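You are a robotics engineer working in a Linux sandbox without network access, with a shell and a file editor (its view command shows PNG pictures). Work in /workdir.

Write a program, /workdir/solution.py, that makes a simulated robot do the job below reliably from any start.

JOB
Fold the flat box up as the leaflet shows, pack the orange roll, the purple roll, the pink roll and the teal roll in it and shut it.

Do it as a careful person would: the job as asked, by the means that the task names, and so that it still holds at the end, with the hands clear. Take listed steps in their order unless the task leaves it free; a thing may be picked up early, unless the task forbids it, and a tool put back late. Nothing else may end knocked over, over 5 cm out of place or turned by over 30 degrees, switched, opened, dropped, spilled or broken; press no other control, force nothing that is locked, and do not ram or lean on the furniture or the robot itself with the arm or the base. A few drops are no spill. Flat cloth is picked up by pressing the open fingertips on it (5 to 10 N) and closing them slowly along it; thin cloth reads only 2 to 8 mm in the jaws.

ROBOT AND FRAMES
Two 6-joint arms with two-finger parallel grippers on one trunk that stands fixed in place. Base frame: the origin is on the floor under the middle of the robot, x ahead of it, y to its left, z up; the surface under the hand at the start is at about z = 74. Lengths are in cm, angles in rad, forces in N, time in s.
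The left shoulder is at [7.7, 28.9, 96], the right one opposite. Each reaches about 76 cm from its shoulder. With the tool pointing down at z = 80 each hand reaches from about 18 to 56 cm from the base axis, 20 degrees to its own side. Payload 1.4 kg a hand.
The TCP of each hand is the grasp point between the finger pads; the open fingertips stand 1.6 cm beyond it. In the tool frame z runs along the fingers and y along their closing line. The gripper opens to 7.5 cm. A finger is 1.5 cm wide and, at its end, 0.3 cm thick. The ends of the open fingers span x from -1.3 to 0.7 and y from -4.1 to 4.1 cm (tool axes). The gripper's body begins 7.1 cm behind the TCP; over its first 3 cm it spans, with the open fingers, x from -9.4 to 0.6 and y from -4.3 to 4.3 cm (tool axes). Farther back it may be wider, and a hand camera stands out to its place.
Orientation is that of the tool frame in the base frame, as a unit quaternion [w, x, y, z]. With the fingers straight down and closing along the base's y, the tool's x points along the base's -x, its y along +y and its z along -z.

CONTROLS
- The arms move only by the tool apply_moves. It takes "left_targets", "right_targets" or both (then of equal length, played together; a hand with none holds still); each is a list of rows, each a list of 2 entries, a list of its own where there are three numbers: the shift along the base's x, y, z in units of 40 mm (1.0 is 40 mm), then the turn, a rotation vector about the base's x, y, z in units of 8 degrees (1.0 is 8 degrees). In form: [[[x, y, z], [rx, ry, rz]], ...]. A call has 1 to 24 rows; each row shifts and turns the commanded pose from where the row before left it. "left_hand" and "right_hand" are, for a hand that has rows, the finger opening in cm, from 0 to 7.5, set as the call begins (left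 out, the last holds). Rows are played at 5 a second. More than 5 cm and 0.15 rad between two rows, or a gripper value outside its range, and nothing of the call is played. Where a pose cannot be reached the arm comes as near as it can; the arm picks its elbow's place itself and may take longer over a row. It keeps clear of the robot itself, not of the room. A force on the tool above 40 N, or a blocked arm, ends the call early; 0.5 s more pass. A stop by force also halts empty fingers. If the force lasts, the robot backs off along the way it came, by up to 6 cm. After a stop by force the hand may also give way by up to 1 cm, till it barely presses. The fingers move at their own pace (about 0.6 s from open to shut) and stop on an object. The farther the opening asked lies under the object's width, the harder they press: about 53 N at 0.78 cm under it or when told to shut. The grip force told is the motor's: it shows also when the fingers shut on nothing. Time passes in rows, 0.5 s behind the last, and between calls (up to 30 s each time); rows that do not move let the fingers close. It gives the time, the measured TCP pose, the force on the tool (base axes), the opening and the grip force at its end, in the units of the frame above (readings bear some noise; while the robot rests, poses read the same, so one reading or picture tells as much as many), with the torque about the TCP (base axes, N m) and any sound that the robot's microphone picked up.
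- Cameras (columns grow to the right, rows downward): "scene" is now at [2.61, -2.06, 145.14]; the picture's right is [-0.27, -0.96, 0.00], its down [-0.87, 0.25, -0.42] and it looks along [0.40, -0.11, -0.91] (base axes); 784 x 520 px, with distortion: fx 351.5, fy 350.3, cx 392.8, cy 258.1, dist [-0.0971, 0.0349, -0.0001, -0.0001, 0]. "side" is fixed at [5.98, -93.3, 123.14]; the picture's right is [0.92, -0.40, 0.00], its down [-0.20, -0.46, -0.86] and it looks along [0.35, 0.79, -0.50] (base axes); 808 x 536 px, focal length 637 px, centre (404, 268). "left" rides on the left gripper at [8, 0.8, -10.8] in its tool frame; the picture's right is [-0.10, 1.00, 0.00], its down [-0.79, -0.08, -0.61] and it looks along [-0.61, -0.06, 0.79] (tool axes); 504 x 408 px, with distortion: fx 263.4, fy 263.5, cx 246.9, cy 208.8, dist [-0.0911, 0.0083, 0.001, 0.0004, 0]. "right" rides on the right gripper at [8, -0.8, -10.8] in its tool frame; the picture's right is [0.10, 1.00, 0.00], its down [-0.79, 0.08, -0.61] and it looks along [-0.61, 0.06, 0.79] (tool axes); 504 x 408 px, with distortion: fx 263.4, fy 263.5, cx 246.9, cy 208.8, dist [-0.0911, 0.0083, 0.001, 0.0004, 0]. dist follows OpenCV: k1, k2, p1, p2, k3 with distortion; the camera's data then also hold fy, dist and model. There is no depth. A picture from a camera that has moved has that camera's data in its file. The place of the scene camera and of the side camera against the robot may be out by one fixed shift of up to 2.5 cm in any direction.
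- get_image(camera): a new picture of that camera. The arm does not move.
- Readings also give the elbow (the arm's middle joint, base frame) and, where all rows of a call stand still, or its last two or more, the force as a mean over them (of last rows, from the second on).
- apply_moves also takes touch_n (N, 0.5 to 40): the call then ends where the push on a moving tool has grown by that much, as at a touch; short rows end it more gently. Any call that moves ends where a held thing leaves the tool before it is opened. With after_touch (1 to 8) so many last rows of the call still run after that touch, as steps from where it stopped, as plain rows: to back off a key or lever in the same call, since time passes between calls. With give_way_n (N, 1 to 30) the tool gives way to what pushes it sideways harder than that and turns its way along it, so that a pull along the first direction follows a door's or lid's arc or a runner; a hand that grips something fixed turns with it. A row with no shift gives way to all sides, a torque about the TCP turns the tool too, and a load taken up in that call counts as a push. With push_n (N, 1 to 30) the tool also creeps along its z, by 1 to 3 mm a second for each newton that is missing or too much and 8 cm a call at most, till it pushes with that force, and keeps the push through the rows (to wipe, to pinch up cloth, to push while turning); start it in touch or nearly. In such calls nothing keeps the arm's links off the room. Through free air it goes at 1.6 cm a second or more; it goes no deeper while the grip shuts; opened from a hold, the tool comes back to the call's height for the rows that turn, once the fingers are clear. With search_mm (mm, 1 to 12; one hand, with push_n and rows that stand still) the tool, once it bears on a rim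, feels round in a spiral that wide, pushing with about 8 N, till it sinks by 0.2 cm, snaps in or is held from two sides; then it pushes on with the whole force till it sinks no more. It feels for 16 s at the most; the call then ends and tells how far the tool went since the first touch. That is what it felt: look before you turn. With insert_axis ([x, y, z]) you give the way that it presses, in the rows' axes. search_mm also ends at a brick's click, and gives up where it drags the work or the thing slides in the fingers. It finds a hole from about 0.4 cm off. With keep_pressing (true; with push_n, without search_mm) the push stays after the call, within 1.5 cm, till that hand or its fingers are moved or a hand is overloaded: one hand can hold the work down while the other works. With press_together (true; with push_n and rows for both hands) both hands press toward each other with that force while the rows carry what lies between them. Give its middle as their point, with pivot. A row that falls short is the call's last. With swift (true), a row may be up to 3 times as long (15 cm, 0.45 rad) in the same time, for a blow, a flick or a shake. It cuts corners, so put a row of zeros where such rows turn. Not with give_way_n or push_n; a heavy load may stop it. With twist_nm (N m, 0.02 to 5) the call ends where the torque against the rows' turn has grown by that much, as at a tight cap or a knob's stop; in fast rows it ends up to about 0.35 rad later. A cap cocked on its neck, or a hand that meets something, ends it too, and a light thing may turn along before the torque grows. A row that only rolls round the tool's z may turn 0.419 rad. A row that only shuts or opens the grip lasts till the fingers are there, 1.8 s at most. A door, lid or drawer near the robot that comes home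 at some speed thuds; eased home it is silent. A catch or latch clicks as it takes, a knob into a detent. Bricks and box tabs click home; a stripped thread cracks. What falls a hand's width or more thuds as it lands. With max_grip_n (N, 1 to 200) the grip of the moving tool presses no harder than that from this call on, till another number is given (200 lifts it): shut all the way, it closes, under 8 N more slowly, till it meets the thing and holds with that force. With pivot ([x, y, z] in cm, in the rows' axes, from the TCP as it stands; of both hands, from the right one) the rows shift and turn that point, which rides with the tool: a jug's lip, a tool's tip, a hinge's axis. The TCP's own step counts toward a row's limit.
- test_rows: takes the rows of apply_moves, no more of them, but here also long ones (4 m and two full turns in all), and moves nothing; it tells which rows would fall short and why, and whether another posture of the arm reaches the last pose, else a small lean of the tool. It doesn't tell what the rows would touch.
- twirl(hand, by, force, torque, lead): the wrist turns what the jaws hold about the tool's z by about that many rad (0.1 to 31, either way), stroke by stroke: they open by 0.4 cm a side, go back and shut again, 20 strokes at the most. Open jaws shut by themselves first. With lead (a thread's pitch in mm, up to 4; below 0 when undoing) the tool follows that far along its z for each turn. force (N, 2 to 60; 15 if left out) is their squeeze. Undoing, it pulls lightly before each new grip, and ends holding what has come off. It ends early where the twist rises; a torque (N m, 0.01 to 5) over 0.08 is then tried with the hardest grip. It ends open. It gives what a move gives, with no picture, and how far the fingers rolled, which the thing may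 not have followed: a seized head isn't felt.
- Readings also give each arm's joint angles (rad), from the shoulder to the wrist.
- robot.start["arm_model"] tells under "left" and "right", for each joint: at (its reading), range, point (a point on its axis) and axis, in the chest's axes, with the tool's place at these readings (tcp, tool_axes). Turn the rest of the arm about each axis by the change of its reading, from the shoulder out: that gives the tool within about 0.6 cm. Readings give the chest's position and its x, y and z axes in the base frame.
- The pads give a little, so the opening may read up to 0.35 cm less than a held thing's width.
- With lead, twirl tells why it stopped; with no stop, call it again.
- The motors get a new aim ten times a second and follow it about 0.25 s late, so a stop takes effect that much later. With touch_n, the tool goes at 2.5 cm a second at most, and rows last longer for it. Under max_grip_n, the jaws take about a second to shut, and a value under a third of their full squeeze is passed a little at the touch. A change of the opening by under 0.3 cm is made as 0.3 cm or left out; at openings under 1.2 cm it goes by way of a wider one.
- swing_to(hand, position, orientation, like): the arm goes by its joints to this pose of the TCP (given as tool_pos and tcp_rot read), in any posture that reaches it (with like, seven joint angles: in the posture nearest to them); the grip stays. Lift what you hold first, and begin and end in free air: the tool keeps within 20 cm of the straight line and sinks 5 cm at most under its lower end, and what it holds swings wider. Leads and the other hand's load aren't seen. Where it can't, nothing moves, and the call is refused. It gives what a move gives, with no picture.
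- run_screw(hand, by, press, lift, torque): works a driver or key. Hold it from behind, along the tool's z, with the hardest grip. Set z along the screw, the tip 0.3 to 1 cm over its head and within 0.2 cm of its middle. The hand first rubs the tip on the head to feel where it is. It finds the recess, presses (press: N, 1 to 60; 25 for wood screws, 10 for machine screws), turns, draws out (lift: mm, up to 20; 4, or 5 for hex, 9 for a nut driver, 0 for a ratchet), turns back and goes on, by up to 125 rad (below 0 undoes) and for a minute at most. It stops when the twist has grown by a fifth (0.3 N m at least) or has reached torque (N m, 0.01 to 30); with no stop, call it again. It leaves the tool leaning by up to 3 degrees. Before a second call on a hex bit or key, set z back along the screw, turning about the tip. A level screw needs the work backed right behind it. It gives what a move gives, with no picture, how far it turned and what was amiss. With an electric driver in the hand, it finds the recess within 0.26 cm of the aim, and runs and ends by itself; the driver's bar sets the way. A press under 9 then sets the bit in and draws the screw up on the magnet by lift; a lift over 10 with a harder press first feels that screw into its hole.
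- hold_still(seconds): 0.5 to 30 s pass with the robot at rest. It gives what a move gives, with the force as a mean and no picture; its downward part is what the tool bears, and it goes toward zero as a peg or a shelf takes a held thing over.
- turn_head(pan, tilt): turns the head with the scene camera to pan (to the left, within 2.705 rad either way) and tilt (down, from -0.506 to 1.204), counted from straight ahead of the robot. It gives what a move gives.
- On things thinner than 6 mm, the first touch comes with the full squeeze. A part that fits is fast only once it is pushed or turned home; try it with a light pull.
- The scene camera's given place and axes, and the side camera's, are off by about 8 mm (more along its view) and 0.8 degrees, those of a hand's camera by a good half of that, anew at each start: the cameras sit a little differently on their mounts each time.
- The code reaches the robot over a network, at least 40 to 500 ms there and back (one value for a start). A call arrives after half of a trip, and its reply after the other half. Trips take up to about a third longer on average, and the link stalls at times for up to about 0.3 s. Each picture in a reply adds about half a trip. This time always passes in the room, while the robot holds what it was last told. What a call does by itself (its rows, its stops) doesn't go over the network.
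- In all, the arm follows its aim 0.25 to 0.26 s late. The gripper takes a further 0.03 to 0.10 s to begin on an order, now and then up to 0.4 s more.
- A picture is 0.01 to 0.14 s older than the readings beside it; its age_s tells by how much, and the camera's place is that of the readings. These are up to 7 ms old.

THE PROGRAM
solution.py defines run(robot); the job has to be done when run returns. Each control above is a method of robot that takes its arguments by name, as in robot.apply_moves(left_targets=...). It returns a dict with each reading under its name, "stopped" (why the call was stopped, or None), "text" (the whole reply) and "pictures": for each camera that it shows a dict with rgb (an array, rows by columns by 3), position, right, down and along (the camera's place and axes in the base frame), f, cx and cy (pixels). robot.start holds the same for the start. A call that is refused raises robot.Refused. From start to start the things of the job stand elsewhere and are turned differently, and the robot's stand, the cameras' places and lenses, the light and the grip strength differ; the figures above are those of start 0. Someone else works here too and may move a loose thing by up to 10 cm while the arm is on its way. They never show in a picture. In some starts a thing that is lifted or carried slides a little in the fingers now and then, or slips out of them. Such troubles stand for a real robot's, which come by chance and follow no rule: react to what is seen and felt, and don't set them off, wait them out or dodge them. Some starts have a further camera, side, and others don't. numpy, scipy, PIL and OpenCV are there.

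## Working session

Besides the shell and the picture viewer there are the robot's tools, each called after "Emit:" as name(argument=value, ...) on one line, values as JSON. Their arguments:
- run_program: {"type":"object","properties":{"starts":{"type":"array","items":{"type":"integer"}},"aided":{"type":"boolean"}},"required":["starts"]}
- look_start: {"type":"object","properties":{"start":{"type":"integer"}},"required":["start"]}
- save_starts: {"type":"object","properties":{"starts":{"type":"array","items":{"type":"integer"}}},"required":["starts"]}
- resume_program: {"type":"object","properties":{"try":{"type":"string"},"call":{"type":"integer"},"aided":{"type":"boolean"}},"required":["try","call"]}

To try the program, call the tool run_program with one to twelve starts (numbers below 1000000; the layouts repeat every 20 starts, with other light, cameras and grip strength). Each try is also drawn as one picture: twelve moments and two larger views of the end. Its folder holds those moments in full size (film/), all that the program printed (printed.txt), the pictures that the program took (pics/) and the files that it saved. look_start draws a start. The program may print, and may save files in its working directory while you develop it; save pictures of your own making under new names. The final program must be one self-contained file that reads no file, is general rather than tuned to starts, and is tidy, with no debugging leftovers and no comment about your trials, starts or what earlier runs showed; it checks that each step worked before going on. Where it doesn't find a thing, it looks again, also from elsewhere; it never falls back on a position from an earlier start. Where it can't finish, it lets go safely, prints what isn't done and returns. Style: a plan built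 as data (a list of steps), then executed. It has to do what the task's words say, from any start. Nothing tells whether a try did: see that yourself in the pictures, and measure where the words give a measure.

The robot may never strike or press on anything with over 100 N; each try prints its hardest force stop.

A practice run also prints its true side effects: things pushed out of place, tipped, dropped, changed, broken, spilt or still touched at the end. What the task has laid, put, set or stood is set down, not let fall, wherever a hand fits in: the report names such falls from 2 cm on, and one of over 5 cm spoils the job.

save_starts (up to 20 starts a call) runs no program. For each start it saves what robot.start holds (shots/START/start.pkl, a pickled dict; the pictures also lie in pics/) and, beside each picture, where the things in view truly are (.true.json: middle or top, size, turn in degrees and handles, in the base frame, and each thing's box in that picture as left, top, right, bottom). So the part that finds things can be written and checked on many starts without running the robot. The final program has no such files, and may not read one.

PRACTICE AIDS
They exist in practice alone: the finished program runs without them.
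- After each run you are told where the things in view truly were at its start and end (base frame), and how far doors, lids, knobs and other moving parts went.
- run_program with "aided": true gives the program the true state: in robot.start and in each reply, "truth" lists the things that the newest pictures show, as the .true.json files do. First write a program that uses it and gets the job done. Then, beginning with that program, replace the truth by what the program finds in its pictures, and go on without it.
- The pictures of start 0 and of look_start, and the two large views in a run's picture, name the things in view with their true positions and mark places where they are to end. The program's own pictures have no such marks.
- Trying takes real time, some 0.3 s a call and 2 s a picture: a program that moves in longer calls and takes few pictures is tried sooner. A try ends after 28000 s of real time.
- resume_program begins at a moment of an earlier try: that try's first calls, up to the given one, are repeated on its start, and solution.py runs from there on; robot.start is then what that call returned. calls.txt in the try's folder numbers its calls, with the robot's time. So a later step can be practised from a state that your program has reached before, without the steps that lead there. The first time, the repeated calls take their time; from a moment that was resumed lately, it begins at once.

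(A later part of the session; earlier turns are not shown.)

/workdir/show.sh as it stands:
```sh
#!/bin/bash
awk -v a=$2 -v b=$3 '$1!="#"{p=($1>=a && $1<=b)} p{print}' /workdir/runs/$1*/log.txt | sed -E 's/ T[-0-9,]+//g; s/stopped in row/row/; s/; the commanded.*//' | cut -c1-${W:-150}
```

```bash
cd /workdir && W=210 ./show.sh 113_start58 1135 1172 | cut -c1-210
```

```text
1136 tuck_flap:2042 L4 e-0.6,0.3,-0.4 r-1,1,0 F-6,4,-1 o5.0g0 | 
1137 settle:842 L2 e-0.5,0.3,-0.7 r1,1,0 F-5,4,-1 o5.0g0 | lid59
1138 settle:842 L2 e-0.5,0.4,-0.7 r1,1,0 F-4,5,-1 o5.0g0 | 
# 70 55 1.6 0 0
1139 go:2054 L5 e-0.4,0.2,-1.1 r1,1,0 F5,-5,1 o5.0g0 R5 e-0.4,0.4,-0.2 r1,1,0 F-1,0,1 o7.4g0 | lid74
# 70 70 1.8 1.5 -1.0
1140 go:2054 L5 e-0.4,-0.1,-0.7 r0,0,0 F3,-2,-1 o5.0g1 R5 e-0.4,0.4,-0.2 r1,0,1 F0,-2,-1 o7.4g1 | lid73 flap54
# 70 85 2 3.2 -2.0
1141 go:2054 L5 e-0.3,-0.5,-0.4 r0,0,0 F5,-1,2 o5.0g2 R5 e-0.4,0.2,-0.3 r1,1,0 F0,-3,1 o7.4g1 | bw85 lid77 flap76
# 70 100 2 4.5 -2.6
1142 go:2054 L5 e-0.9,0.3,-0.2 r0,1,0 F-3,9,2 o5.1g2 R5 e-0.4,0.2,-0.3 r1,1,0 F-1,-4,0 o7.4g1 | fbe89 nbe89 bw84 flap93
# 70 100 2 5.3 -2.9
1143 go:2054 L5 e-0.8,0.1,-0.1 r0,1,0 F-2,9,1 o5.1g2 R5 e-0.4,0.2,-0.3 r0,1,0 F-1,-5,1 o7.4g2 | lid76 flap99
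# 76 100 2 5.3 -2.1
1144 go:2054 L5 e-0.2,-0.4,-0.5 r0,0,0 F5,2,0 o5.1g3 R5 e-0.4,0.2,-0.3 r1,1,0 F0,-4,1 o7.4g1 | bw86 lid84 nwg90 flap107
# 81 100 2 5.3 -1.1
1145 go:2054 L5 e-0.3,-0.4,-0.7 r0,0,0 F4,2,1 o5.0g2 R5 e-0.4,0.2,-0.3 r1,1,0 F0,-4,0 o7.4g2 | lid88
# 85 100 2 5.3 0.4
1146 go:2054 L5 e-0.3,-0.5,-0.7 r0,1,0 F3,2,3 o5.0g2 R5 e-0.4,0.2,-0.3 r0,1,0 F1,-4,0 o7.4g1 | bw86 lid92
# 86 85 1 0 3
1147 go:2054 L6 e-0.7,-1.1,-0.9 r-3,2,0 F-4,3,3 o6.1g3 R6 e-0.3,0.2,-0.3 r1,1,0 F1,-1,-1 o7.4g0 | flap100 B37.7,-11.4,-7.0,0.3
# 88 90 -0.1 0 6
1148 go:2054 L5 e-0.9,-1.2,0.1 r-5,3,0 F-4,6,9 o6.1g3 R5 e-0.2,0.0,-0.4 r0,0,0 F3,-1,0 o7.4g1 | lid93 B37.7,-11.5,-7.0,1.1
# 88 90 -0.1 0 9
1149 go:2054 L5 e-0.6,-1.3,0.2 r-5,3,0 F-2,5,13 o6.1g3 d6/0.24/0.15 R5 e-0.3,0.0,-0.4 r0,0,0 F2,-1,0 o7.4g1 | 
# 88 90 -0.1 0 1
1150 go:2054 L5 e-0.7,-1.1,0.1 r-4,3,0 F-2,5,7 o6.1g3 R5 e-0.3,0.0,-0.4 r0,0,0 F2,-1,0 o7.4g0 | 
1151 rise:864 L7 e-0.7,0.5,-1.9 r1,1,1 F1,0,-3 o6.0g0 | flap110 B37.7,-8.0,-8.0,3.9
1152 travel:929 L5 e-0.5,0.4,-0.4 r-1,1,0 F3,-3,1 o5.2g1 | bw79 lid66 fwg87 nwg88 flap70 B37.2,-8.7,-8.0
# look left 180/211 0.0,-1.8,0.1 -0.2,0.2,0.7 [821]
# 1153 tuck (10, -1) nbe88/91 bw79/90 lid66/59 nwg88/87 flap70/67 B37,-9,-8 d-0.9,0.2,-1.8
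1154 tuck_flap:2042 L4 e-0.4,-0.4,-0.3 r-2,0,0 F0,0,1 o5.2g0 | flap64
1155 settle:842 L2 e-0.7,0.7,-0.3 r1,1,0 F-4,3,0 o5.2g0 | bw80
1156 settle:842 L2 e-0.6,0.7,-0.7 r1,1,0 F-5,2,0 o5.1g0 | lid68
# 70 55 1.6 0 0
1157 go:2054 L5 e-0.2,0.5,-1.1 r1,0,0 F5,-4,0 o5.1g0 R5 e-0.4,0.0,-0.4 r0,1,0 F1,0,0 o7.4g0 | bw85 lid80
# 70 70 1.8 1.5 -1.0
1158 go:2054 L5 e0.1,-0.4,-0.8 r-1,0,0 F3,-4,0 o5.2g0 R5 e-0.5,0.1,-0.4 r0,1,0 F0,-1,0 o7.4g0 |  B37.3,-9.4,-9.0
# 70 85 2 3.2 -2.0
1159 go:2054 L5 e0.5,-1.7,-0.3 r-4,-1,0 F5,-3,0 o5.2g1 R5 e-0.5,0.4,-0.2 r1,1,0 F0,-2,-1 o7.4g0 | flap66 B37.3,-11.2,-9.0
# 70 100 2 4.5 -2.2
1160 go:2054 L5 e0.1,-1.2,-0.1 r-3,0,0 F-2,5,1 o5.2g1 R5 e-0.5,0.4,-0.2 r1,1,0 F0,-2,0 o7.4g0 | lid78 flap86
# 70 100 2 5.3 -2.2
1161 go:2054 L5 e0.2,-1.3,-0.1 r-3,0,0 F-1,6,1 o5.2g2 R5 e-0.5,0.4,-0.3 r1,1,0 F0,-3,0 o7.4g1 | flap88
# 76 100 2 5.3 -1.2
1162 go:2054 L5 e0.0,-1.6,-0.7 r-3,0,0 F4,-2,0 o5.2g1 R5 e-0.5,0.4,-0.2 r1,1,0 F0,-3,0 o7.4g1 | lid85 flap91 B37.0,-11.3,-8.0
# 81 100 2 5.3 -0.2
1163 go:2054 L5 e0.0,-1.5,-0.6 r-3,-1,0 F3,-1,-1 o5.2g2 R5 e-0.5,0.4,-0.2 r1,1,0 F0,-3,1 o7.4g1 | bw86 lid89 flap89 B37.0,-11.3,-7.0
# 85 100 2 5.3 1.3
1164 go:2054 L5 e0.0,-1.6,0.2 r-3,0,-1 F3,1,4 o5.2g1 R5 e-0.5,0.4,-0.2 r1,1,0 F0,-3,-1 o7.4g1 | flap94 B37.0,-11.3,-8.0
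# 86 85 1 0 3
1165 go:2054 L6 e-0.2,-0.5,-1.0 r-1,1,1 F-3,3,5 o6.0g0 R6 e-0.4,0.3,-0.2 r1,1,0 F1,0,0 o7.4g0 | lid92 flap92 B37.4,-9.7,-7.0
# 88 90 -0.1 0 6
1166 go:2054 L5 e-0.4,0.0,-1.3 r-1,1,1 F-3,2,6 o6.0g1 R5 e-0.5,0.3,-0.2 r1,1,0 F0,0,1 o7.4g0 | lid95 flap84
# 88 90 -0.1 0 9
1167 go:2054 L5 e-0.2,-0.1,-1.2 r0,1,1 F-1,2,10 o6.0g0 R5 e-0.4,0.3,-0.2 r1,1,0 F1,0,-1 o7.4g0 | 
# 88 90 -0.1 0 1
1168 go:2054 L5 e-0.1,-0.2,-1.2 r-1,0,1 F-1,1,5 o6.0g0 R5 e-0.5,0.3,-0.2 r1,1,0 F0,1,0 o7.4g0 | 
1169 rise:864 L7 e-0.2,0.5,-1.2 r1,0,1 F0,0,-2 o6.0g0 | 
1170 travel:929 L5 e-0.2,0.0,-0.7 r-1,0,0 F5,-3,1 o5.2g0 | 
# look left 232/249 -0.4,0.5,0.0 0.1,0.2,-0.4 [736]
# 1171 tuck (10, -1) bw87/90 lid95/88 flap84/61 B38,-10,-7 d-1.0,-0.2,-1.2
1172 shut_lid:2091 R3 e-0.5,0.3,-0.2 r1,1,0 F0,0,0 o7.4g0 | 
```

```bash
cd /workdir && cat src/a_geom.py
```

```text
import contextlib
import copy
import itertools

import cv2
import numpy as np
from scipy.spatial.transform import Rotation

# ---------------------------------------------------------------- geometry
# Lengths are in cm. Hinge angles and leans are in degrees, joint angles in radians.

TABLE = 74.0
X, Y, UP = np.eye(3)
HANDS = ("left", "right")


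class Failed(Exception):
    """A step did not work."""


def vec(*values):
    return np.array(values, float)


def unit(v):
    return v / (np.linalg.norm(v, axis=-1, keepdims=True) + 1e-12)


def sin(degrees):
    return np.sin(np.radians(degrees))


def cos(degrees):
    return np.cos(np.radians(degrees))


def turn(axis, degrees):
    return cv2.Rodrigues(np.asarray(axis, float) * np.radians(degrees))[0]


def rotation_vector(R):
    return Rotation.from_matrix(R).as_rotvec()


def about(k, radians):
    """Rotations about base axis k, for an array of angles."""
    i, j = (k + 1) % 3, (k + 2) % 3
    R = np.zeros(np.shape(radians) + (3, 3))
    R[..., k, k] = 1
    R[..., i, i] = R[..., j, j] = np.cos(radians)
    R[..., j, i] = np.sin(radians)
    R[..., i, j] = -R[..., j, i]
    return R


def between(a, b, t):
    """The pose a share t of the way from pose a to pose b."""
    return a[0] + (b[0] - a[0]) * t, cv2.Rodrigues(rotation_vector(b[1] @ a[1].T) * t)[0] @ a[1]


# ---------------------------------------------------------------- the arms' shape

SHOULDER, UPPER_ARM, FOREARM, WRIST = vec(2, 0, 0), vec(0, 0, 26.4), vec(24.5, 0, 6), vec(7.4, 0, 0)
WRIST_TO_TCP = vec(4.4, 0, 16.63)
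TOOL_AT_ZERO = np.array([[0, 0, 1.0], [0, 1, 0], [-1, 0, 0]])
LOWEST = vec(-2.58, -1.536, -1.536, -1.536, -1.536, -2.059)
HIGHEST = vec(2.58, 2.059, 1.483, 1.536, 1.536, 2.059)
STRETCHED = vec(0, 0, .52, 0, 0, 0)     # plans keep this far from the lowest angles, where the elbow is straight
TIP = 1.8
WIDE = 7.4

# Balls (x, y, z, radius; tool axes) that cover a finger, counted from its pad, and the rest of the hand.
FINGER_BALLS = np.array([(x, y, z, r) for xs, y, z, r in (
    ((0,), .2, 1.0, .8), ((-.3, -1.6), .3, -.3, 1.0), ((-.4, -2.1, -3.5), .5, -2.0, 1.25),
    ((-.6, -3, -5.2), .9, -3.9, 1.5), ((-.7, -3.2, -5.7, -8), 1.2, -5.9, 1.7)) for x in xs])
HAND_BALLS = np.array([(x, y, -8.3, 2.4) for x in (-1.4, -4.4, -7.4) for y in (-2.4, 2.4)]
                      + [(-4.4, 0, z, 3.3) for z in (-10.5, -13.5, -16.5)]
                      + [(1, 0, -12.3, 1.5), (3.5, 0, -12.3, 1.5), (6, 0, -12.3, 1.5), (8.6, 0, -12.1, 2.4)])
LINK_RADII = vec(4.2, 4.2, 4.2, 4.2, 4.2, 4.2, 4.2, 4.2, 4.6, 5.4, 4.4)
UPPER_BALLS = slice(2 * len(FINGER_BALLS), 2 * len(FINGER_BALLS) + 4)


class Linkage:
    """Kinematics of one arm. Joints are counted from the pose with the upper arm up and the hand ahead."""

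    def __init__(self, base):
        self.base = base

    def frames(self, q):
        """Joint places, joint axes and the tool's pose."""
        yaw = about(2, q[..., 0])
        upper, fore, pitch = (yaw @ about(1, q[..., 1:n].sum(-1)) for n in (2, 3, 4))
        R = pitch @ about(2, q[..., 4]) @ about(0, q[..., 5]) @ TOOL_AT_ZERO
        shoulder = self.base + yaw @ SHOULDER
        elbow = shoulder + upper @ UPPER_ARM
        bend = elbow + fore @ FOREARM
        wrist = bend + pitch @ WRIST
        places = np.stack([self.base + 0 * wrist, shoulder, elbow, bend, wrist, wrist], -2)
        axes = np.stack([yaw[..., 2], yaw[..., 1], yaw[..., 1], yaw[..., 1], pitch[..., 2], R[..., 2]], -2)
        return places, axes, wrist + R @ WRIST_TO_TCP, R

    def pose(self, q):
        return self.frames(q)[2:]

    def jacobian(self, q, point=None):
        places, axes, p, _ = self.frames(q)
        return np.vstack([np.cross(axes, (p if point is None else point) - places).T, axes.T])

    def joints(self, p, R):
        """The joints for a pose; beyond its length the arm is stretched toward it."""
        w = p - R @ WRIST_TO_TCP - self.base
        yaw = np.arctan2(w[..., 1], w[..., 0])
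        M = about(2, -yaw) @ R @ TOOL_AT_ZERO.T
        pitch = np.arctan2(-M[..., 2, 0], M[..., 0, 0])
        out = np.hypot(w[..., 0], w[..., 1]) - SHOULDER[0] - WRIST[0] * np.cos(pitch)
        up = w[..., 2] + WRIST[0] * np.sin(pitch)
        a, b = UPPER_ARM[2], np.linalg.norm(FOREARM)
        c = (out ** 2 + up ** 2 - a * a - b * b) / (2 * a * b)
        bend = np.arccos(np.clip(c, -1, .99))
        shoulder = np.arctan2(out, up) - np.arctan2(b * np.sin(bend), a + b * np.cos(bend))
        elbow = bend - np.arctan2(FOREARM[0], FOREARM[2])
        return np.stack([yaw, shoulder, elbow, pitch - shoulder - elbow,
                         np.arcsin(np.clip(M[..., 1, 0], -1, 1)), np.arctan2(-M[..., 1, 2], M[..., 1, 1])], -1)

    def balls(self, q, opening):
        """Centres and radii of balls that cover the arm: the fingers first, the camera last."""
        places, axes, p, R = self.frames(q)
        shoulder, elbow, bend, wrist = (places[..., k, :] for k in (1, 2, 3, 4))
        crook = elbow + about(2, q[..., 0]) @ about(1, q[..., 1] + q[..., 2]) @ vec(3, 0, 5.5)
        links = [shoulder + (elbow - shoulder) * t for t in (0, .25, .5, .75, 1)]
        links += [crook + (bend - crook) * t for t in (0, .25, .5, .75, 1)] + [wrist + 6.8 * axes[..., 4, :]]
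        finger = FINGER_BALLS + [0, opening / 2, 0, 0]
        hand = np.vstack([finger, finger * [1, -1, 1, 1], HAND_BALLS])
        on_hand = p[..., None, :] + hand[:, :3] @ np.swapaxes(R, -1, -2)
        n = 2 * len(finger)
        centres = np.concatenate([on_hand[..., :n, :], np.stack(links, -2), on_hand[..., n:, :]], -2)
        return centres, np.r_[hand[:n, 3], LINK_RADII, hand[n:, 3]]


# ---------------------------------------------------------------- the box's shape
# Box axes: the origin is in the middle of the base, on the table; y points to the front wall,
# x to the side that is called far.

HALF = 0.15


def mirrored(outline):
    return [(-x, y) for x, y in outline[::-1]]


SIDE = [(8.15, -8.3), (12.07, -8.3), (12.07, 8.3), (8.15, 8.3)]
FRONT_EAR = [(8.38, 8.3), (11.9, 8.3), (11.9, 11.45), (10.95, 13.3), (8.38, 13.3)]
BACK_EAR = [(8.38, -12.9), (10.95, -12.9), (11.9, -11.1), (11.9, -8.3), (8.38, -8.3)]
WING = [(7.7, -28.25), (10.8, -27.05), (10.8, -16.5), (10.3, -15.4), (9.4, -14.3), (8.5, -13.6), (7.7, -13.25)]
SLOTS = [[(x, 7.85), (x + 3.6, 7.85), (x + 3.6, 8.2), (x, 8.2)] for x in (-6.3, 2.7)]

# Each panel on the flat blank: its parent, the middle of its crease, the way it points from there,
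# its outline (counter-clockwise) and which sides of that outline are cut edges.
PANELS = {
    "base": (None, None, None, [(-8.15, -8.66), (8.15, -8.66), (8.15, 8.67), (-8.15, 8.67)], ()),
    "far side": ("base", (8.15, 0), X, SIDE, (1,)),
    "near side": ("base", (-8.15, 0), -X, mirrored(SIDE), (1,)),
    "far front ear": ("far side", (10.15, 8.3), Y, FRONT_EAR, (1, 2, 3, 4)),
    "near front ear": ("near side", (-10.15, 8.3), Y, mirrored(FRONT_EAR), (0, 1, 2, 4)),
    "far back ear": ("far side", (10.15, -8.3), -Y, BACK_EAR, (0, 1, 2, 4)),
    "near back ear": ("near side", (-10.15, -8.3), -Y, mirrored(BACK_EAR), (1, 2, 3, 4)),
    "front wall": ("base", (0, 8.67), Y, [(-8.2, 8.67), (8.2, 8.67), (8.2, 12.56), (-8.2, 12.56)], (1, 3)),
    "wall top": ("front wall", (0, 12.56), Y, [(-7.85, 12.56), (7.85, 12.56), (7.85, 13.24), (-7.85, 13.24)], (1, 3)),
    "inner wall": ("wall top", (0, 13.24), Y, [(-7.85, 13.24), (7.85, 13.24), (7.55, 16.95), (-7.55, 16.95)], (1, 2, 3)),
    "back wall": ("base", (0, -8.66), -Y, [(-8.15, -12.58), (8.15, -12.58), (8.15, -8.66), (-8.15, -8.66)], (1, 3)),
    "lid": ("back wall", (0, -12.58), -Y, [(-7.7, -28.85), (7.7, -28.85), (7.7, -12.58), (-7.7, -12.58)], ()),
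    "far wing": ("lid", (7.7, -21.5), X, WING, (0, 1, 2, 3, 4, 5)),
    "near wing": ("lid", (-7.7, -21.5), -X, mirrored(WING), (0, 1, 2, 3, 4, 5)),
    "flap": ("lid", (0, -28.85), -Y, [(-6.05, -31.95), (6.05, -31.95), (7.2, -28.85), (-7.2, -28.85)], (0, 1, 3)),
}
NAMES = list(PANELS)


def family(name):
    """A panel and all that hang on it."""
    return [name] + [n for child in NAMES if PANELS[child][0] == name for n in family(child)]


def panel_planes():
    """Each panel as the planes (normal, offset) round it, its two faces first, and which of them are cut."""
    planes, cut = np.zeros((len(NAMES), 9, 4)), np.zeros((len(NAMES), 9), bool)
    planes[:] = (0, 0, 1, HALF)
    planes[:, 1] = (0, 0, -1, HALF)
    for k, name in enumerate(NAMES):
        outline = np.array(PANELS[name][3])
        along = unit(np.roll(outline, -1, 0) - outline)
        normal = np.c_[along[:, 1], -along[:, 0]]
        planes[k, 2:2 + len(outline)] = np.c_[normal, np.zeros(len(outline)), (normal * outline).sum(1)]
        cut[k, [2 + i for i in PANELS[name][4]]] = True
    return planes, cut


def edge_points(step=0.4):
    """Points on both rims of all edges but the tabs', with their tangents and their panels' numbers."""
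    edges = [(k, PANELS[n][3], i) for k, n in enumerate(NAMES) for i in range(len(PANELS[n][3]))]
    edges += [(0, slot[::-1], i) for slot in SLOTS for i in (0, 2)]
    points, tangents, owners = [], [], []
    for k, outline, i in edges:
        a, b = vec(*outline[i], 0), vec(*outline[(i + 1) % len(outline)], 0)
        length = np.linalg.norm(b - a)
        count = max(1, int((length - .4) / step))
        for t in (np.arange(count) + .5) / count * (length - .4) + .2:
            point = a + unit(b - a) * t
            for z in () if point[1] > 16.9 and 2.6 < abs(point[0]) < 6.4 else (HALF, -HALF):
                points.append(point + UP * z)
                tangents.append(unit(b - a))
                owners.append(k)
    return np.array(points), np.array(tangents), np.array(owners)


def outline_points(corners):
    corners = np.pad(corners, ((0, 0), (0, 1)))
    return np.linspace(corners, np.roll(corners, -1, 0), 4, endpoint=False, axis=1).reshape(-1, 3)


OUTLINES = {name: outline_points(PANELS[name][3]) for name in NAMES}
PLANES, CUT = panel_planes()
EDGE_POINTS, EDGE_TANGENTS, EDGE_OWNERS = edge_points()


class Box:
    """Where the box lies (x, y, heading) and how far each crease is folded."""

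    def __init__(self, place, angles=None):
        self.place = np.array(place, float)
        self.angles = dict(angles or {name: 0.0 for name in NAMES[1:]})
        self.R = turn(UP, self.place[2])
        self.origin = vec(*self.place[:2], TABLE)
        frames = {"base": (self.R, self.origin + UP * HALF)}
        for name in NAMES[1:]:
            parent, crease, way = PANELS[name][:3]
            R, shift = frames[parent]
            Q, crease = turn(np.cross(way, UP), self.angles[name]), vec(*crease, 0)
            frames[name] = R @ Q, shift + R @ (crease - Q @ crease)
        self.turns, self.shifts = (np.array([frames[n][i] for n in NAMES]) for i in (0, 1))

    def folded(self, changes):
        return Box(self.place, {**self.angles, **changes})

    def at(self, point):
        """A point in box axes, in the base frame."""
        return self.origin + np.asarray(point, float) @ self.R.T

    def local(self, place):
        """A place on the table, in box axes."""
        return (place[:2] - self.place[:2]) @ self.R[:2, :2]

    def on(self, name, point):
        """A point of a panel, given as on the flat blank, in the base frame."""
        k = NAMES.index(name)
        return self.shifts[k] + np.asarray(point, float) @ self.turns[k].T

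    def crease(self, name):
        """The middle and the axis of a panel's crease."""
        _, middle, way = PANELS[name][:3]
        return self.on(name, vec(*middle, 0)), self.turns[NAMES.index(name)] @ np.cross(way, UP)

    def planes(self):
        normals = PLANES[..., :3] @ self.turns.transpose(0, 2, 1)
        return normals, PLANES[..., 3] + (normals * self.shifts[:, None]).sum(-1)

    def distances(self, points):
        """About how far points are from each panel."""
        normals, offsets = self.planes()
        out = (points @ normals.reshape(-1, 3).T).reshape(points.shape[:-1] + offsets.shape) - offsets
        return np.hypot(np.maximum(out[..., :2].max(-1), 0), np.maximum(out[..., 2:].max(-1), 0))

    def cast(self, eye, rays):
        """What rays meet (0 nothing, 1 a cut edge, 2 a face of the card) and how far away."""
        normals, offsets = self.planes()
        slope = (rays @ normals.reshape(-1, 3).T).reshape((-1,) + offsets.shape) + 1e-12
        t = (offsets - normals @ eye) / slope
        entry = np.where(slope < 0, t, -np.inf)
        depth = entry.max(-1)
        depth[(depth > np.where(slope > 0, t, np.inf).min(-1)) | (depth < 0)] = np.inf
        rows, first = np.arange(len(rays)), depth.argmin(1)
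        depth, plane = depth[rows, first], entry[rows, first].argmax(1)
        kind = np.where(np.isinf(depth), 0, np.where(CUT[first, plane], 1, 2))
        spot = (eye + rays * np.where(kind > 0, depth, 0)[:, None] - self.origin) @ self.R
        for slot in SLOTS:
            kind[(first == 0) & ((spot[:, :2] > slot[0]) & (spot[:, :2] < slot[2])).all(1)] = 1
        return kind, depth
```

```bash
cd /workdir && cat src/c_robot.py
```

```text
# ---------------------------------------------------------------- moving the arms

STIFFNESS = vec(8000, 8000, 8000, 1000, 1000, 1000)        # of the motors, N cm / rad
FLEX = vec(2, 2, 3, 10, 10, 10) * 1e-5                     # of what the motors do not read, rad / N cm
STICTION = vec(.005, -.003, .016, .0115, .014, .012)       # how far friction lets a joint trail, rad
STICTION_BY_REACH = vec(0, .00065, 0, 0, 0, 0)             # more of it for each cm that the wrist is out
MOST_GIVE, MOST_LEAD = .42, 12                              # an arm that trails by much more counts as blocked, rad and cm
SAG = vec(0, .0025, .005, 0, 0, 0)
PLATFORM = vec(-40, -42, 79), vec(16.6, 42, 86)             # corners of the plate that carries the arms
LEFTMOST = 48                                              # the arms keep to the right of this
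TRAY_REACH, TRAY_TOP = 6.4, TABLE + 1.2                    # how far the tray may reach round each roll on it
SURE_TABLE = 25                                            # the table's edge may be hidden; it is nearer than this
NEAREST = 28                                               # the box's middle is kept at least so far from the robot
PARKED = {"left": vec(.2, -.3, .4, .9, 0, 0), "right": vec(-1, -.3, .4, .9, 0, 0)}
ERRORS = {"left": slice(3, 9), "right": slice(9, 15), "scene": slice(15, 21)}


class Stopped(Failed):
    """The robot ended a move early."""


def wrench(force, lever=(0, 0, 0)):
    """A force that acts at lever from the TCP."""
    return np.r_[force, np.cross(lever, force)]


def block_distance(points, low, high):
    return np.linalg.norm(np.maximum(np.maximum(low - points, points - high), 0), axis=-1)


def cylinder_distance(points, middle, radius, top):
    out = np.linalg.norm(points[..., :2] - middle, axis=-1) - radius
    return np.hypot(np.maximum(out, 0), np.maximum(points[..., 2] - top, 0))


def leaflet_distance(points, foot, facing):
    offsets = points - foot
    beyond = [offsets @ (cos(30) * facing + sin(30) * UP), np.abs(offsets @ np.cross(UP, facing)) - 23, offsets[..., 2] - 32]
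    return np.linalg.norm(np.maximum(beyond, 0), axis=0)


class Arm(Linkage):
    """One arm. Its true joints are the read ones plus an offset that the hand camera measures."""

    def __init__(self, name, start):
        points = np.array(start["arm_model"][name]["point"]) @ np.array(start["chest axes"]) + start["chest position"]
        super().__init__(vec(*points[0, :2], points[1, 2]))
        self.name = name
        self.offset = np.zeros(6)
        self.mounts = []
        self.unsure = False
        self.read(start)
        self.accept()
        (p, R), view = self.reading, View(start["pictures"][name])
        self.camera = R.T @ (view.eye - p), R.T @ view.R
        self.first_view = view

    def read(self, reply):
        w, *xyz = reply[self.name + "_tcp_rot"]
        self.reading = vec(*reply[self.name + "_tool_pos"]), Rotation.from_quat([*xyz, w]).as_matrix()
        self.felt = vec(*reply[self.name + "_force"], *np.multiply(reply[self.name + "_torque"], 100))
        self.opening = reply[self.name + "_opening"]
        self.squeeze = reply[self.name + "_finger_force"]

    def accept(self):
        """Take the measured pose as the commanded one, as the robot does after a stop."""
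        self.told = self.reading
        self.aim = self.joints(*self.reading)
        self.slack, self.trim, self.load = np.zeros((3, 6))

    @property
    def q(self):
        q = self.joints(*self.reading) + self.offset
        torque = self.jacobian(q).T @ self.felt
        friction = 1.15 * self.stiction(q) * STIFFNESS
        return q + FLEX * (torque - np.clip(torque, -friction, friction))

    @property
    def now(self):
        return self.pose(self.q)

    @property
    def goal(self):
        return self.aim + self.offset

    def lens(self, pose):
        """The hand camera as it would be with the open hand at a pose."""
        lens = copy.copy(self.first_view)
        lens.eye, lens.R = pose[0] + pose[1] @ self.camera[0], pose[1] @ self.camera[1]
        lens.cover(*(part[:-4] for part in self.balls(self.joints(*pose), WIDE)))
        return lens

    def pinches(self):
        return .08 < self.opening < .9

    def stiction(self, q):
        return STICTION + STICTION_BY_REACH * max(np.linalg.norm((self.frames(q)[0][4] - self.base)[:2]), 8)

    def margin(self, q, spare=STRETCHED):
        """How far joints are from their limits; negative where they cannot be reached."""
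        q = q - self.offset
        return np.minimum(q - LOWEST - spare, HIGHEST - q).min(-1)

    def raised(self, q, by):
        """Joints that have the hand higher up, its fingers swung outward where the reach asks for it."""
        p, R = self.pose(q)
        options = [self.joints(p + UP * by, turn(np.cross(p - self.base, UP) / 45, lean) @ R) for lean in (0, 6, 15, 30, 50)]
        return next((o for o in options if self.margin(o) > .02), q)

    def give(self, q, load):
        """How far the joints yield to a load that the hand exerts."""
        places, axes, p, _ = self.frames(q)
        return (np.cross(axes, p[..., None, :] - places) @ load[:3] + axes @ load[3:]) * (1 / STIFFNESS + FLEX)

    def lead(self, q, load):
        """How far the hand has to be sent beyond its place to exert a load."""
        return np.linalg.norm(self.jacobian(q)[:3] @ self.give(q, load))

    def command(self, q, load):
        """The pose to command so that the arm, for all its friction, gets to joints q and exerts load there."""
        aim = q - self.offset
        self.slack = np.clip(self.slack + 400 * (aim - self.aim), -1, 1)
        self.aim, self.load = aim, load
        lead = self.give(q, load) + self.slack * self.stiction(q)
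        lead /= max(1, np.abs(lead).max() / MOST_GIVE, np.linalg.norm(self.jacobian(q)[:3] @ lead) / MOST_LEAD)
        ahead = aim + lead - SAG + self.trim
        self.told = self.pose(np.clip(ahead, LOWEST + .004, HIGHEST - .004))
        return self.told


class Robot:
    """The two arms, and what is known of the things round them."""

    def __init__(self, api):
        self.api = api
        self.arms = {name: Arm(name, api.start) for name in HANDS}
        self.box = None
        self.brink = SURE_TABLE
        self.leaflet = None
        self.bracing = None
        self.carrying = None
        self.rolls = {}
        self.tray = []
        self.packed = set()
        self.clicks = 0
        self.wary = 0       # further room to the robot itself, once its own guard has stepped in
        self.scene_error = np.zeros(6)
        self.doubt = np.diag(np.r_[np.zeros(15), 1.5, 1.5, 1.5, .012, .012, .012] ** 2)
        for name, arm in self.arms.items():
            J = arm.jacobian(arm.q)[:3]
            self.doubt[ERRORS[name], ERRORS[name]] = np.linalg.inv(np.diag(np.radians([1.5, 3, 3, 4, 2.5, 2.5]) ** -2) + J.T @ J)

    def take(self, reply):
        for arm in self.arms.values():
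            arm.read(reply)
        self.clicks += str(reply.get("heard")).count("click")
        return reply

    def play(self, paths, grips=None, loads=None, squeeze=None, wait=0, again=2):
        """Play joint paths, one row a point. A hand's load grows to the given one over the first rows."""
        count = max(map(len, paths.values())) + wait
        poses = {}
        for name, path in paths.items():
            arm = self.arms[name]
            if arm.margin(np.array(path), 0).min() < -.05:
                raise Failed(f"the {name} arm cannot reach there")
        for name, path in paths.items():
            arm = self.arms[name]
            before, after = arm.load, (loads or {}).get(name, np.zeros(6))
            shares = np.minimum(1, np.arange(1, count + 1) / min(4, count))[:, None]
            ramp = after if np.ndim(after) == 2 else before + (after - before) * shares
            poses[name] = [arm.told] + [arm.command(path[min(i, len(path) - 1)], ramp[min(i, len(ramp) - 1)])
                                        for i in range(count)]
        rows = {name: [] for name in paths}
        for i in range(count):
            steps = {name: (p[i + 1][0] - p[i][0], rotation_vector(p[i + 1][1] @ p[i][1].T)) for name, p in poses.items()}
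            parts = 1 + int(max(max(np.linalg.norm(a) / 4.5, np.linalg.norm(b) / .14) for a, b in steps.values()))
            for name, (a, b) in steps.items():
                rows[name] += [[list(a / 4 / parts), list(np.degrees(b) / 8 / parts)]] * parts
        options = {name + "_hand": float(np.clip(width, 0, 7.5)) for name, width in (grips or {}).items()}
        if squeeze:
            options["max_grip_n"] = squeeze
        beyond = max(np.linalg.norm(arm.told[0] - arm.pose(arm.aim)[0]) for arm in map(self.arms.get, paths))
        size = 24 if beyond < 7.5 else 2
        for i in range(0, max(map(len, rows.values())), size):
            reply = self.take(self.api.apply_moves(**{n + "_targets": r[i:i + size] for n, r in rows.items()}, **options))
            options = {}
            stop = reply["stopped"] or next((line for line in reply["text"].splitlines() if "commanded pose is now" in line), None)
            trouble = stop or next((f"{k}: {v}" for k, v in reply.items() if "out of reach" in k), None)
            if trouble:
                break
        else:
            return reply
        jolt = "force on the tool" in trouble and all(np.linalg.norm(self.arms[name].felt[:3]) < 12 for name in paths)
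        self.recover(trouble, bool(stop), paths)
        if not again or not (jolt or "left the tool" in trouble):
            raise Stopped(trouble)
        rest = {name: path[np.abs(np.array(path) - self.arms[name].q).sum(1).argmin():] for name, path in paths.items()}
        return self.play(rest, grips, loads, squeeze, wait, again - 1)

    def recover(self, trouble, both, paths):
        """Take up the commands again after a stop, and with them the press of a hand that held the box."""
        holder = self.bracing if both and self.bracing and self.bracing.name not in paths else None
        hold = holder and (holder.goal, holder.load)
        self.wary += .6 * ("would meet" in trouble)
        for name, arm in self.arms.items():
            if both or name in paths or name in trouble:
                arm.accept()
                arm.unsure |= "reach" in trouble
        for share in (.5, 1) if holder else ():
            self.play({holder.name: [hold[0]]}, loads={holder.name: share * hold[1]}, wait=2)

    def move(self, arm, *poses, step=1.5, swing=5, grip=None, load=None, **options):
        """Move one hand through poses on straight lines, by step cm or swing degrees a row at most."""
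        path, last = [], arm.pose(arm.goal)
        for pose in poses or [last]:
            angle = np.degrees(np.linalg.norm(rotation_vector(pose[1] @ last[1].T)))
            count = max(1, int(np.ceil(max(np.linalg.norm(pose[0] - last[0]) / step, angle / swing))))
            path += [arm.joints(*between(last, pose, (i + 1) / count)) for i in range(count)]
            last = pose
        return self.play({arm.name: path}, None if grip is None else {arm.name: grip},
                         None if load is None else {arm.name: load}, **options)

    def settle(self, arm, within=.12, tries=4, most=.03):
        """Trim the command until the hand is where it was sent."""
        for _ in range(tries):
            error = arm.goal - arm.q
            effects = arm.jacobian(arm.q, arm.now[0] + TIP * arm.now[1][:, 2]) * error * vec(1, 1, 1, 8, 8, 8)[:, None]
            if np.linalg.norm(effects.sum(1)) < within:
                return
            wrong = np.linalg.norm(effects, axis=0) > within / 2
            arm.trim = np.clip(arm.trim + error * (wrong & (arm.slack * np.sign(error) > .9)), -most, most)
            arm.slack = np.where(wrong, np.sign(error), arm.slack)
            self.move(arm, load=arm.load, wait=1)

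    def land(self, arm, pose, gap=.6):
        """Lower the hand in short steps until it touches; how much higher than pose it does."""
        self.move(arm, lifted(pose, gap), step=.5, wait=1)
        for height in np.arange(gap, -2.5, -.3):
            p, R = arm.now
            above = (p - pose[0] + TIP * (R - pose[1])[:, 2])[2]
            if arm.felt[2] > 5.5 or above > height + .85:
                return above
            self.move(arm, lifted(pose, height - .3), wait=1)
        raise Failed("the fingers found nothing to stand on")

    def lower(self, arm, pose, heights):
        """Bring the hand down over a pose, and at each of these heights take out what it has strayed."""
        stray = np.zeros(3)
        for height in heights:
            p, R = lifted(pose, height)
            self.move(arm, (p - stray, R), step=.6, wait=1)
            stray = np.clip(stray + .7 * (arm.now[0] - p + TIP * (arm.now[1] - R)[:, 2]), -1, 1) * vec(1, 1, .6)

    def rise(self, arm, by=5):
        self.play({arm.name: [arm.raised(arm.goal, height) for height in np.linspace(0, by, int(by) + 1)[1:]]})

    def other(self, arm):
        return self.arms["left" if arm.name == "right" else "right"]

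    def clearance(self, arm, q, opening, box=None, touching=(), other=True, press=0, graze=1):
        """How far the arm stays from everything at joints q. The fingers may be on the panels named in touching."""
        centres, radii = arm.balls(q, opening)
        soft = centres[..., 2:] - TABLE
        if box or self.box:
            soft = np.concatenate([soft, (box or self.box).distances(centres)], -1)
        if touching:
            soft[..., :2 * len(FINGER_BALLS), :] += np.where(np.isin(["base"] + NAMES, ["base", *touching]), np.inf, graze)
        soft = soft.min(-1)
        as_told = arm.balls(q - arm.offset + arm.give(q, wrench(-1.2 * press * UP)), opening)[0]
        gaps = [soft, np.minimum(block_distance(centres, *PLATFORM), block_distance(as_told, *PLATFORM)) - .7 - self.wary]
        own = np.linalg.norm(centres[..., None, :] - centres[..., None, UPPER_BALLS, :], axis=-1).min(-1) - 6.5
        own[..., UPPER_BALLS.start:UPPER_BALLS.stop + 7] = np.inf
        gaps += [own, LEFTMOST - centres[..., 1]]
        if self.leaflet:
            gaps.append(leaflet_distance(centres, *self.leaflet))
        if "rolls" not in touching:
            gaps += [cylinder_distance(centres, place, TRAY_REACH - .8, TRAY_TOP) for place in self.tray]
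        for place in self.rolls.values():
            gaps.append(cylinder_distance(centres, place, ROLL_RADIUS + .8 * ("rolls" not in touching), ROLL_FLOOR + ROLL_HEIGHT))
            gaps[-1][..., :2 * len(FINGER_BALLS)] += np.inf if "rolls" in touching else 0
        if other is not False:
            partner = self.other(arm)
            joints, width = (partner.goal[None], partner.opening) if other is True else (other, WIDE)
            places, sizes = partner.balls(joints, width)
            places, sizes = places.reshape(-1, 3), np.tile(sizes, len(places))
            squares = (centres ** 2).sum(-1)[..., None] + (places ** 2).sum(-1) - 2 * centres @ places.T
            gaps.append((np.sqrt(np.maximum(squares, 0)) - sizes).min(-1) - 2.7 - self.wary)
        return (np.min(gaps, 0) - radii).min(-1)

    def travel(self, arm, pose, grip=None):
        """Go to a pose through free air, round whatever is in the way."""
        start, end = arm.goal, arm.joints(*pose)
        if arm.margin(end, 0) < -.03:
            raise Failed(f"the {arm.name} arm cannot reach there")
        width = max(arm.opening, grip or 0)

        def line(*stops):
            return np.concatenate([np.linspace(a, b, 2 + int(np.abs((b - a) * vec(55, 45, 40, 30, 28, 22)).max() / 2.5))[1:]
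                                   for a, b in zip(stops, stops[1:])])

        raised = arm.raised
        ends = self.clearance(arm, np.array([start, end]), width)
        routes = [()] + [(raised(start, a), raised(end, b)) for a, b in ((4, 4), (9, 9), (3, 14), (14, 3), (18, 18))]
        random = np.random.default_rng(0)
        for _ in range(150):
            via = np.clip(raised((start + end) / 2, 8) + random.normal(0, .4, 6), LOWEST + .1, HIGHEST - .1)
            routes.append((raised(start, random.uniform(0, 14)), via, raised(end, random.uniform(0, 14))))
        best = -np.inf, None
        for route in routes:
            path = line(start, *route, end)
            steps = np.arange(1, len(path) + 1)
            wanted = np.minimum(2.5, np.minimum(ends[0] - .2 + .2 * steps, ends[1] - .4 + .2 * steps[::-1]))
            spare = (self.clearance(arm, path, width) - wanted).min()
            best = max(best, (spare, path), key=lambda pair: pair[0])
            if spare >= 0:
                break
        if best[0] < -1.5:
            raise Failed(f"no free way for the {arm.name} hand")
        arm.trim = np.zeros(6)
        self.play({arm.name: best[1]}, None if grip is None else {arm.name: grip}, wait=2)
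        if arm.unsure or np.linalg.norm(arm.now[0] - arm.pose(arm.goal)[0]) > 1.9:
            *xyz, w = Rotation.from_matrix(arm.told[1]).as_quat()
            self.take(self.api.swing_to(hand=arm.name, position=list(arm.told[0]), orientation=[w, *xyz]))
            arm.unsure = False

    def park(self, arm):
        self.travel(arm, arm.pose(PARKED[arm.name]), WIDE)

    def make_way(self, arm, poses):
        """Park the other hand if it is near any of these poses and holds no card."""
        partner = self.other(arm)
        q = arm.joints(np.array([p for p, _ in poses]), np.array([R for _, R in poses]))
        centres = [each.balls(joints, WIDE)[0].reshape(-1, 3) for each, joints in ((arm, q), (partner, partner.goal))]
        if np.linalg.norm(centres[0][:, None] - centres[1], axis=-1).min() < 18 and not partner.pinches():
            self.park(partner)

    # ------------------------------------------------------------ looking

    def view(self, camera):
        """A new picture. A hand camera's pose is corrected by all that is known of its arm."""
        view = View(self.api.get_image(camera=camera)["pictures"][camera])
        if camera in self.arms:
            arm = self.arms[camera]
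            place, axes = arm.camera
            arm.reading = placed(view.eye, view.R @ axes.T, place)
            if len(arm.mounts) < 5 and (arm.opening > 5 or not arm.mounts):
                arm.mounts.append(mount_shift(view, arm.reading, arm.opening))
            p, R = arm.now
            view.eye, view.R = p + R @ (place + np.median(arm.mounts, 0)), R @ axes
        else:
            view = view.shifted(self.scene_error)
        balls = [[part[:-4 if name == camera else None] for part in arm.balls(arm.q, arm.opening)]
                 for name, arm in self.arms.items()]
        view.cover(np.vstack([b[0] for b in balls]), np.concatenate([b[1] for b in balls]) + .1)
        view.sort_pixels()
        return view

    def look(self, camera, ranges=None, slid=.6, guesses=None, view=None):
        """Measure the box with a camera, and with it that camera's own errors. Returns the view, placed against the box.

        ranges gives for each crease in doubt the span that its angle may lie in, slid is how far the box may have moved,
        and guesses are boxes to choose from.
        """
        view, ranges, arm = view or self.view(camera), ranges or {}, self.arms.get(camera)
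        tries = []
        for box in guesses or [self.box]:
            link = np.zeros((6, 21))
            link[:, :3] = -np.array([[*X, 0, 0, 0], [*Y, 0, 0, 0], np.radians([*np.cross(UP, view.eye - box.origin), *UP])]).T
            link[:, ERRORS[camera]] = arm.jacobian(arm.q, view.eye) if arm else np.eye(6)
            loose = {name: 3.0 for name in NAMES[1:] if arm and box.angles[name] and name not in ranges}
            for far in (slid, 2.5 + slid):
                doubt = self.doubt + np.diag(np.r_[far, far, 3 * far, np.zeros(18)] ** 2)
                prior = link @ doubt @ link.T + np.diag(vec(.15, .15, .15, .007, .007, .007) ** 2)
                fit = best_fit(view, box, prior, loose, ranges)
                tries.append((fit.score - 8 * (far > slid), box, link, fit, doubt, prior))
                if fit.agree > .8 * fit.count:
                    break
        _, box, link, fit, doubt, prior = max(tries, key=lambda each: each[0])
        looked(self, camera, fit, tries)
        if not fit.good:
            raise Failed("the box is not seen where it should be")
        gain = doubt @ link.T @ np.linalg.inv(prior)
        change = gain @ fit.change
        self.doubt = doubt - gain @ (prior - fit.spread) @ gain.T
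        for name, each in self.arms.items():
            each.offset = each.offset + change[ERRORS[name]]
        self.scene_error = self.scene_error + change[ERRORS["scene"]]
        self.box = Box(box.place + change[:3], {**box.angles, **{name: fit.box.angles[name] for name in ranges}})
        fit.view.eye, fit.view.R = carried((fit.view.eye, fit.view.R), box, self.box, "base")
        return fit.view
```

```bash
cd /workdir; sed -n '/^def on_corner/,/^def sweep/p;/^def tuck_flap/,/^def shut_lid/p' old/src_ctx23/h_lid.py; grep -n "CAGE" old/src_ctx23/h_lid.py | head -3
```

```text
def on_corner(box, lid, flap, depth, lean, flip, gap=0, opening=CAGE):
    """The hand round the lid's front corner: one fingertip on the lid, the other against the flap, depth lower down."""
    tilt = np.degrees(np.arcsin(depth / opening))
    down = (depth - HALF + HALF * cos(flap)) / sin(flap)
    past = max(down - WIDTH["flap"], 0)
    out = (down - past) * cos(flap) + HALF * sin(flap) - past * sin(flap) * sin(tilt) / cos(tilt)
    tip = box.folded({"lid": lid + 90 - box.angles["back wall"]}).on("lid", (0, FLAP_CREASE - out - gap, depth - HALF))
    return placed(tip, tool(-box.R[:, 1], tilt + lid - 90, lean, flip), (.55 * np.sign(lean * flip), -flip * opening / 2, TIP))


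def sweep(box, style):
def tuck_flap(robot, style):
    """The left hand pushes the flap under the lid and lowers it in behind the inner wall, while the right one backs the box."""
    backer, arm = robot.arms["right"], robot.arms["left"]
    flap, forward = min(robot.box.angles["flap"], 55), robot.box.R[:, 1]
    robot.move(arm, lifted(on_corner(robot.box, max(robot.box.angles["lid"], AJAR - 3), flap, 2.3, *style, .6), .5), step=.8, wait=1)
    robot.settle(arm, .35, 2)
    backing = backer.pose(backer.goal)[1] @ vec(0, 0, TIP) - forward * WIDE / 2
    front, rear = (vec(0, side * style[1] * CAGE / 2, TIP) for side in (-1, 1))

    def go(lid, flap, depth, gap, push, press):
        """How far short of its aim the front fingertip stays, and how far above its aim the rear one."""
        trace(round(lid), round(flap), depth, round(push, 1), round(press, 1))
        goal = on_corner(robot.box, lid, flap, depth, *style, gap)
        inward, down = robot.box.folded({"lid": lid}).turns[NAMES.index("lid")].T[1:]
        loads = {"left": wrench(push * inward, goal[1] @ front) + wrench(press * down, goal[1] @ rear),
                 "right": wrench(.7 * push * forward, backing)}
        robot.play({"left": np.linspace(arm.goal, arm.joints(*goal), 5)[1:], "right": [backer.goal]}, loads=loads, wait=1)
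        shift, swing = arm.now[0] - goal[0], arm.now[1] - goal[1]
        return -(shift + swing @ front) @ inward, (shift + swing @ rear)[2]

    push, press, stages = 1.5, 0, [(flap + 15, 2, 0), (85, 2.3, -.2)]
    go(TUCKING, flap, 1.6, .6, 0, 0)
    for beyond in (.55, 1, 1.5, 2):
        for angle, depth, gap in stages + [(100, 2.4, -beyond)]:
            for _ in range(5):
                short, high = go(TUCKING, angle, depth, gap, push, press)
                push = np.clip(push + np.clip(3 * short, -1.5, 1.5), 0, 11)
                press = np.clip(press + np.clip(1.5 * high, -1, 1), -4, 3)
                if short < .25:
                    break
        for lid, depth, more in ((77, 2.4, 1), (81, 2.3, 2), (85, 1.2, 4)):
            high = go(lid, 100, depth, -beyond, push, press + more)[1]
        if high < .5:
            for force in (6, 9, 1):
                go(88, 90, -.1, 0, 0, force)
            break
        stages = []     # the flap's edge stands on the wall top, so it has to be pushed further under
        go(77, 100, 2.4, -beyond, push, press)
    else:
        go(TUCKING, flap, 2, .6, 0, 0)
    robot.rise(arm, 7)
    robot.box = robot.box.folded({"lid": 88, "flap": 86} if high < .5 else {"lid": TUCKING, "flap": flap})
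    return high < .5


def shut_lid(robot):
7:AJAR, TUCKING, CAGE = 60, 70, 4.5
83:def on_corner(box, lid, flap, depth, lean, flip, gap=0, opening=CAGE):
123:        room = min(merit(robot, arm, poses, CAGE, box=shut, other=False), merit(robot, arm, poses[:4], CAGE, box=shut, other=backer[None]))
```

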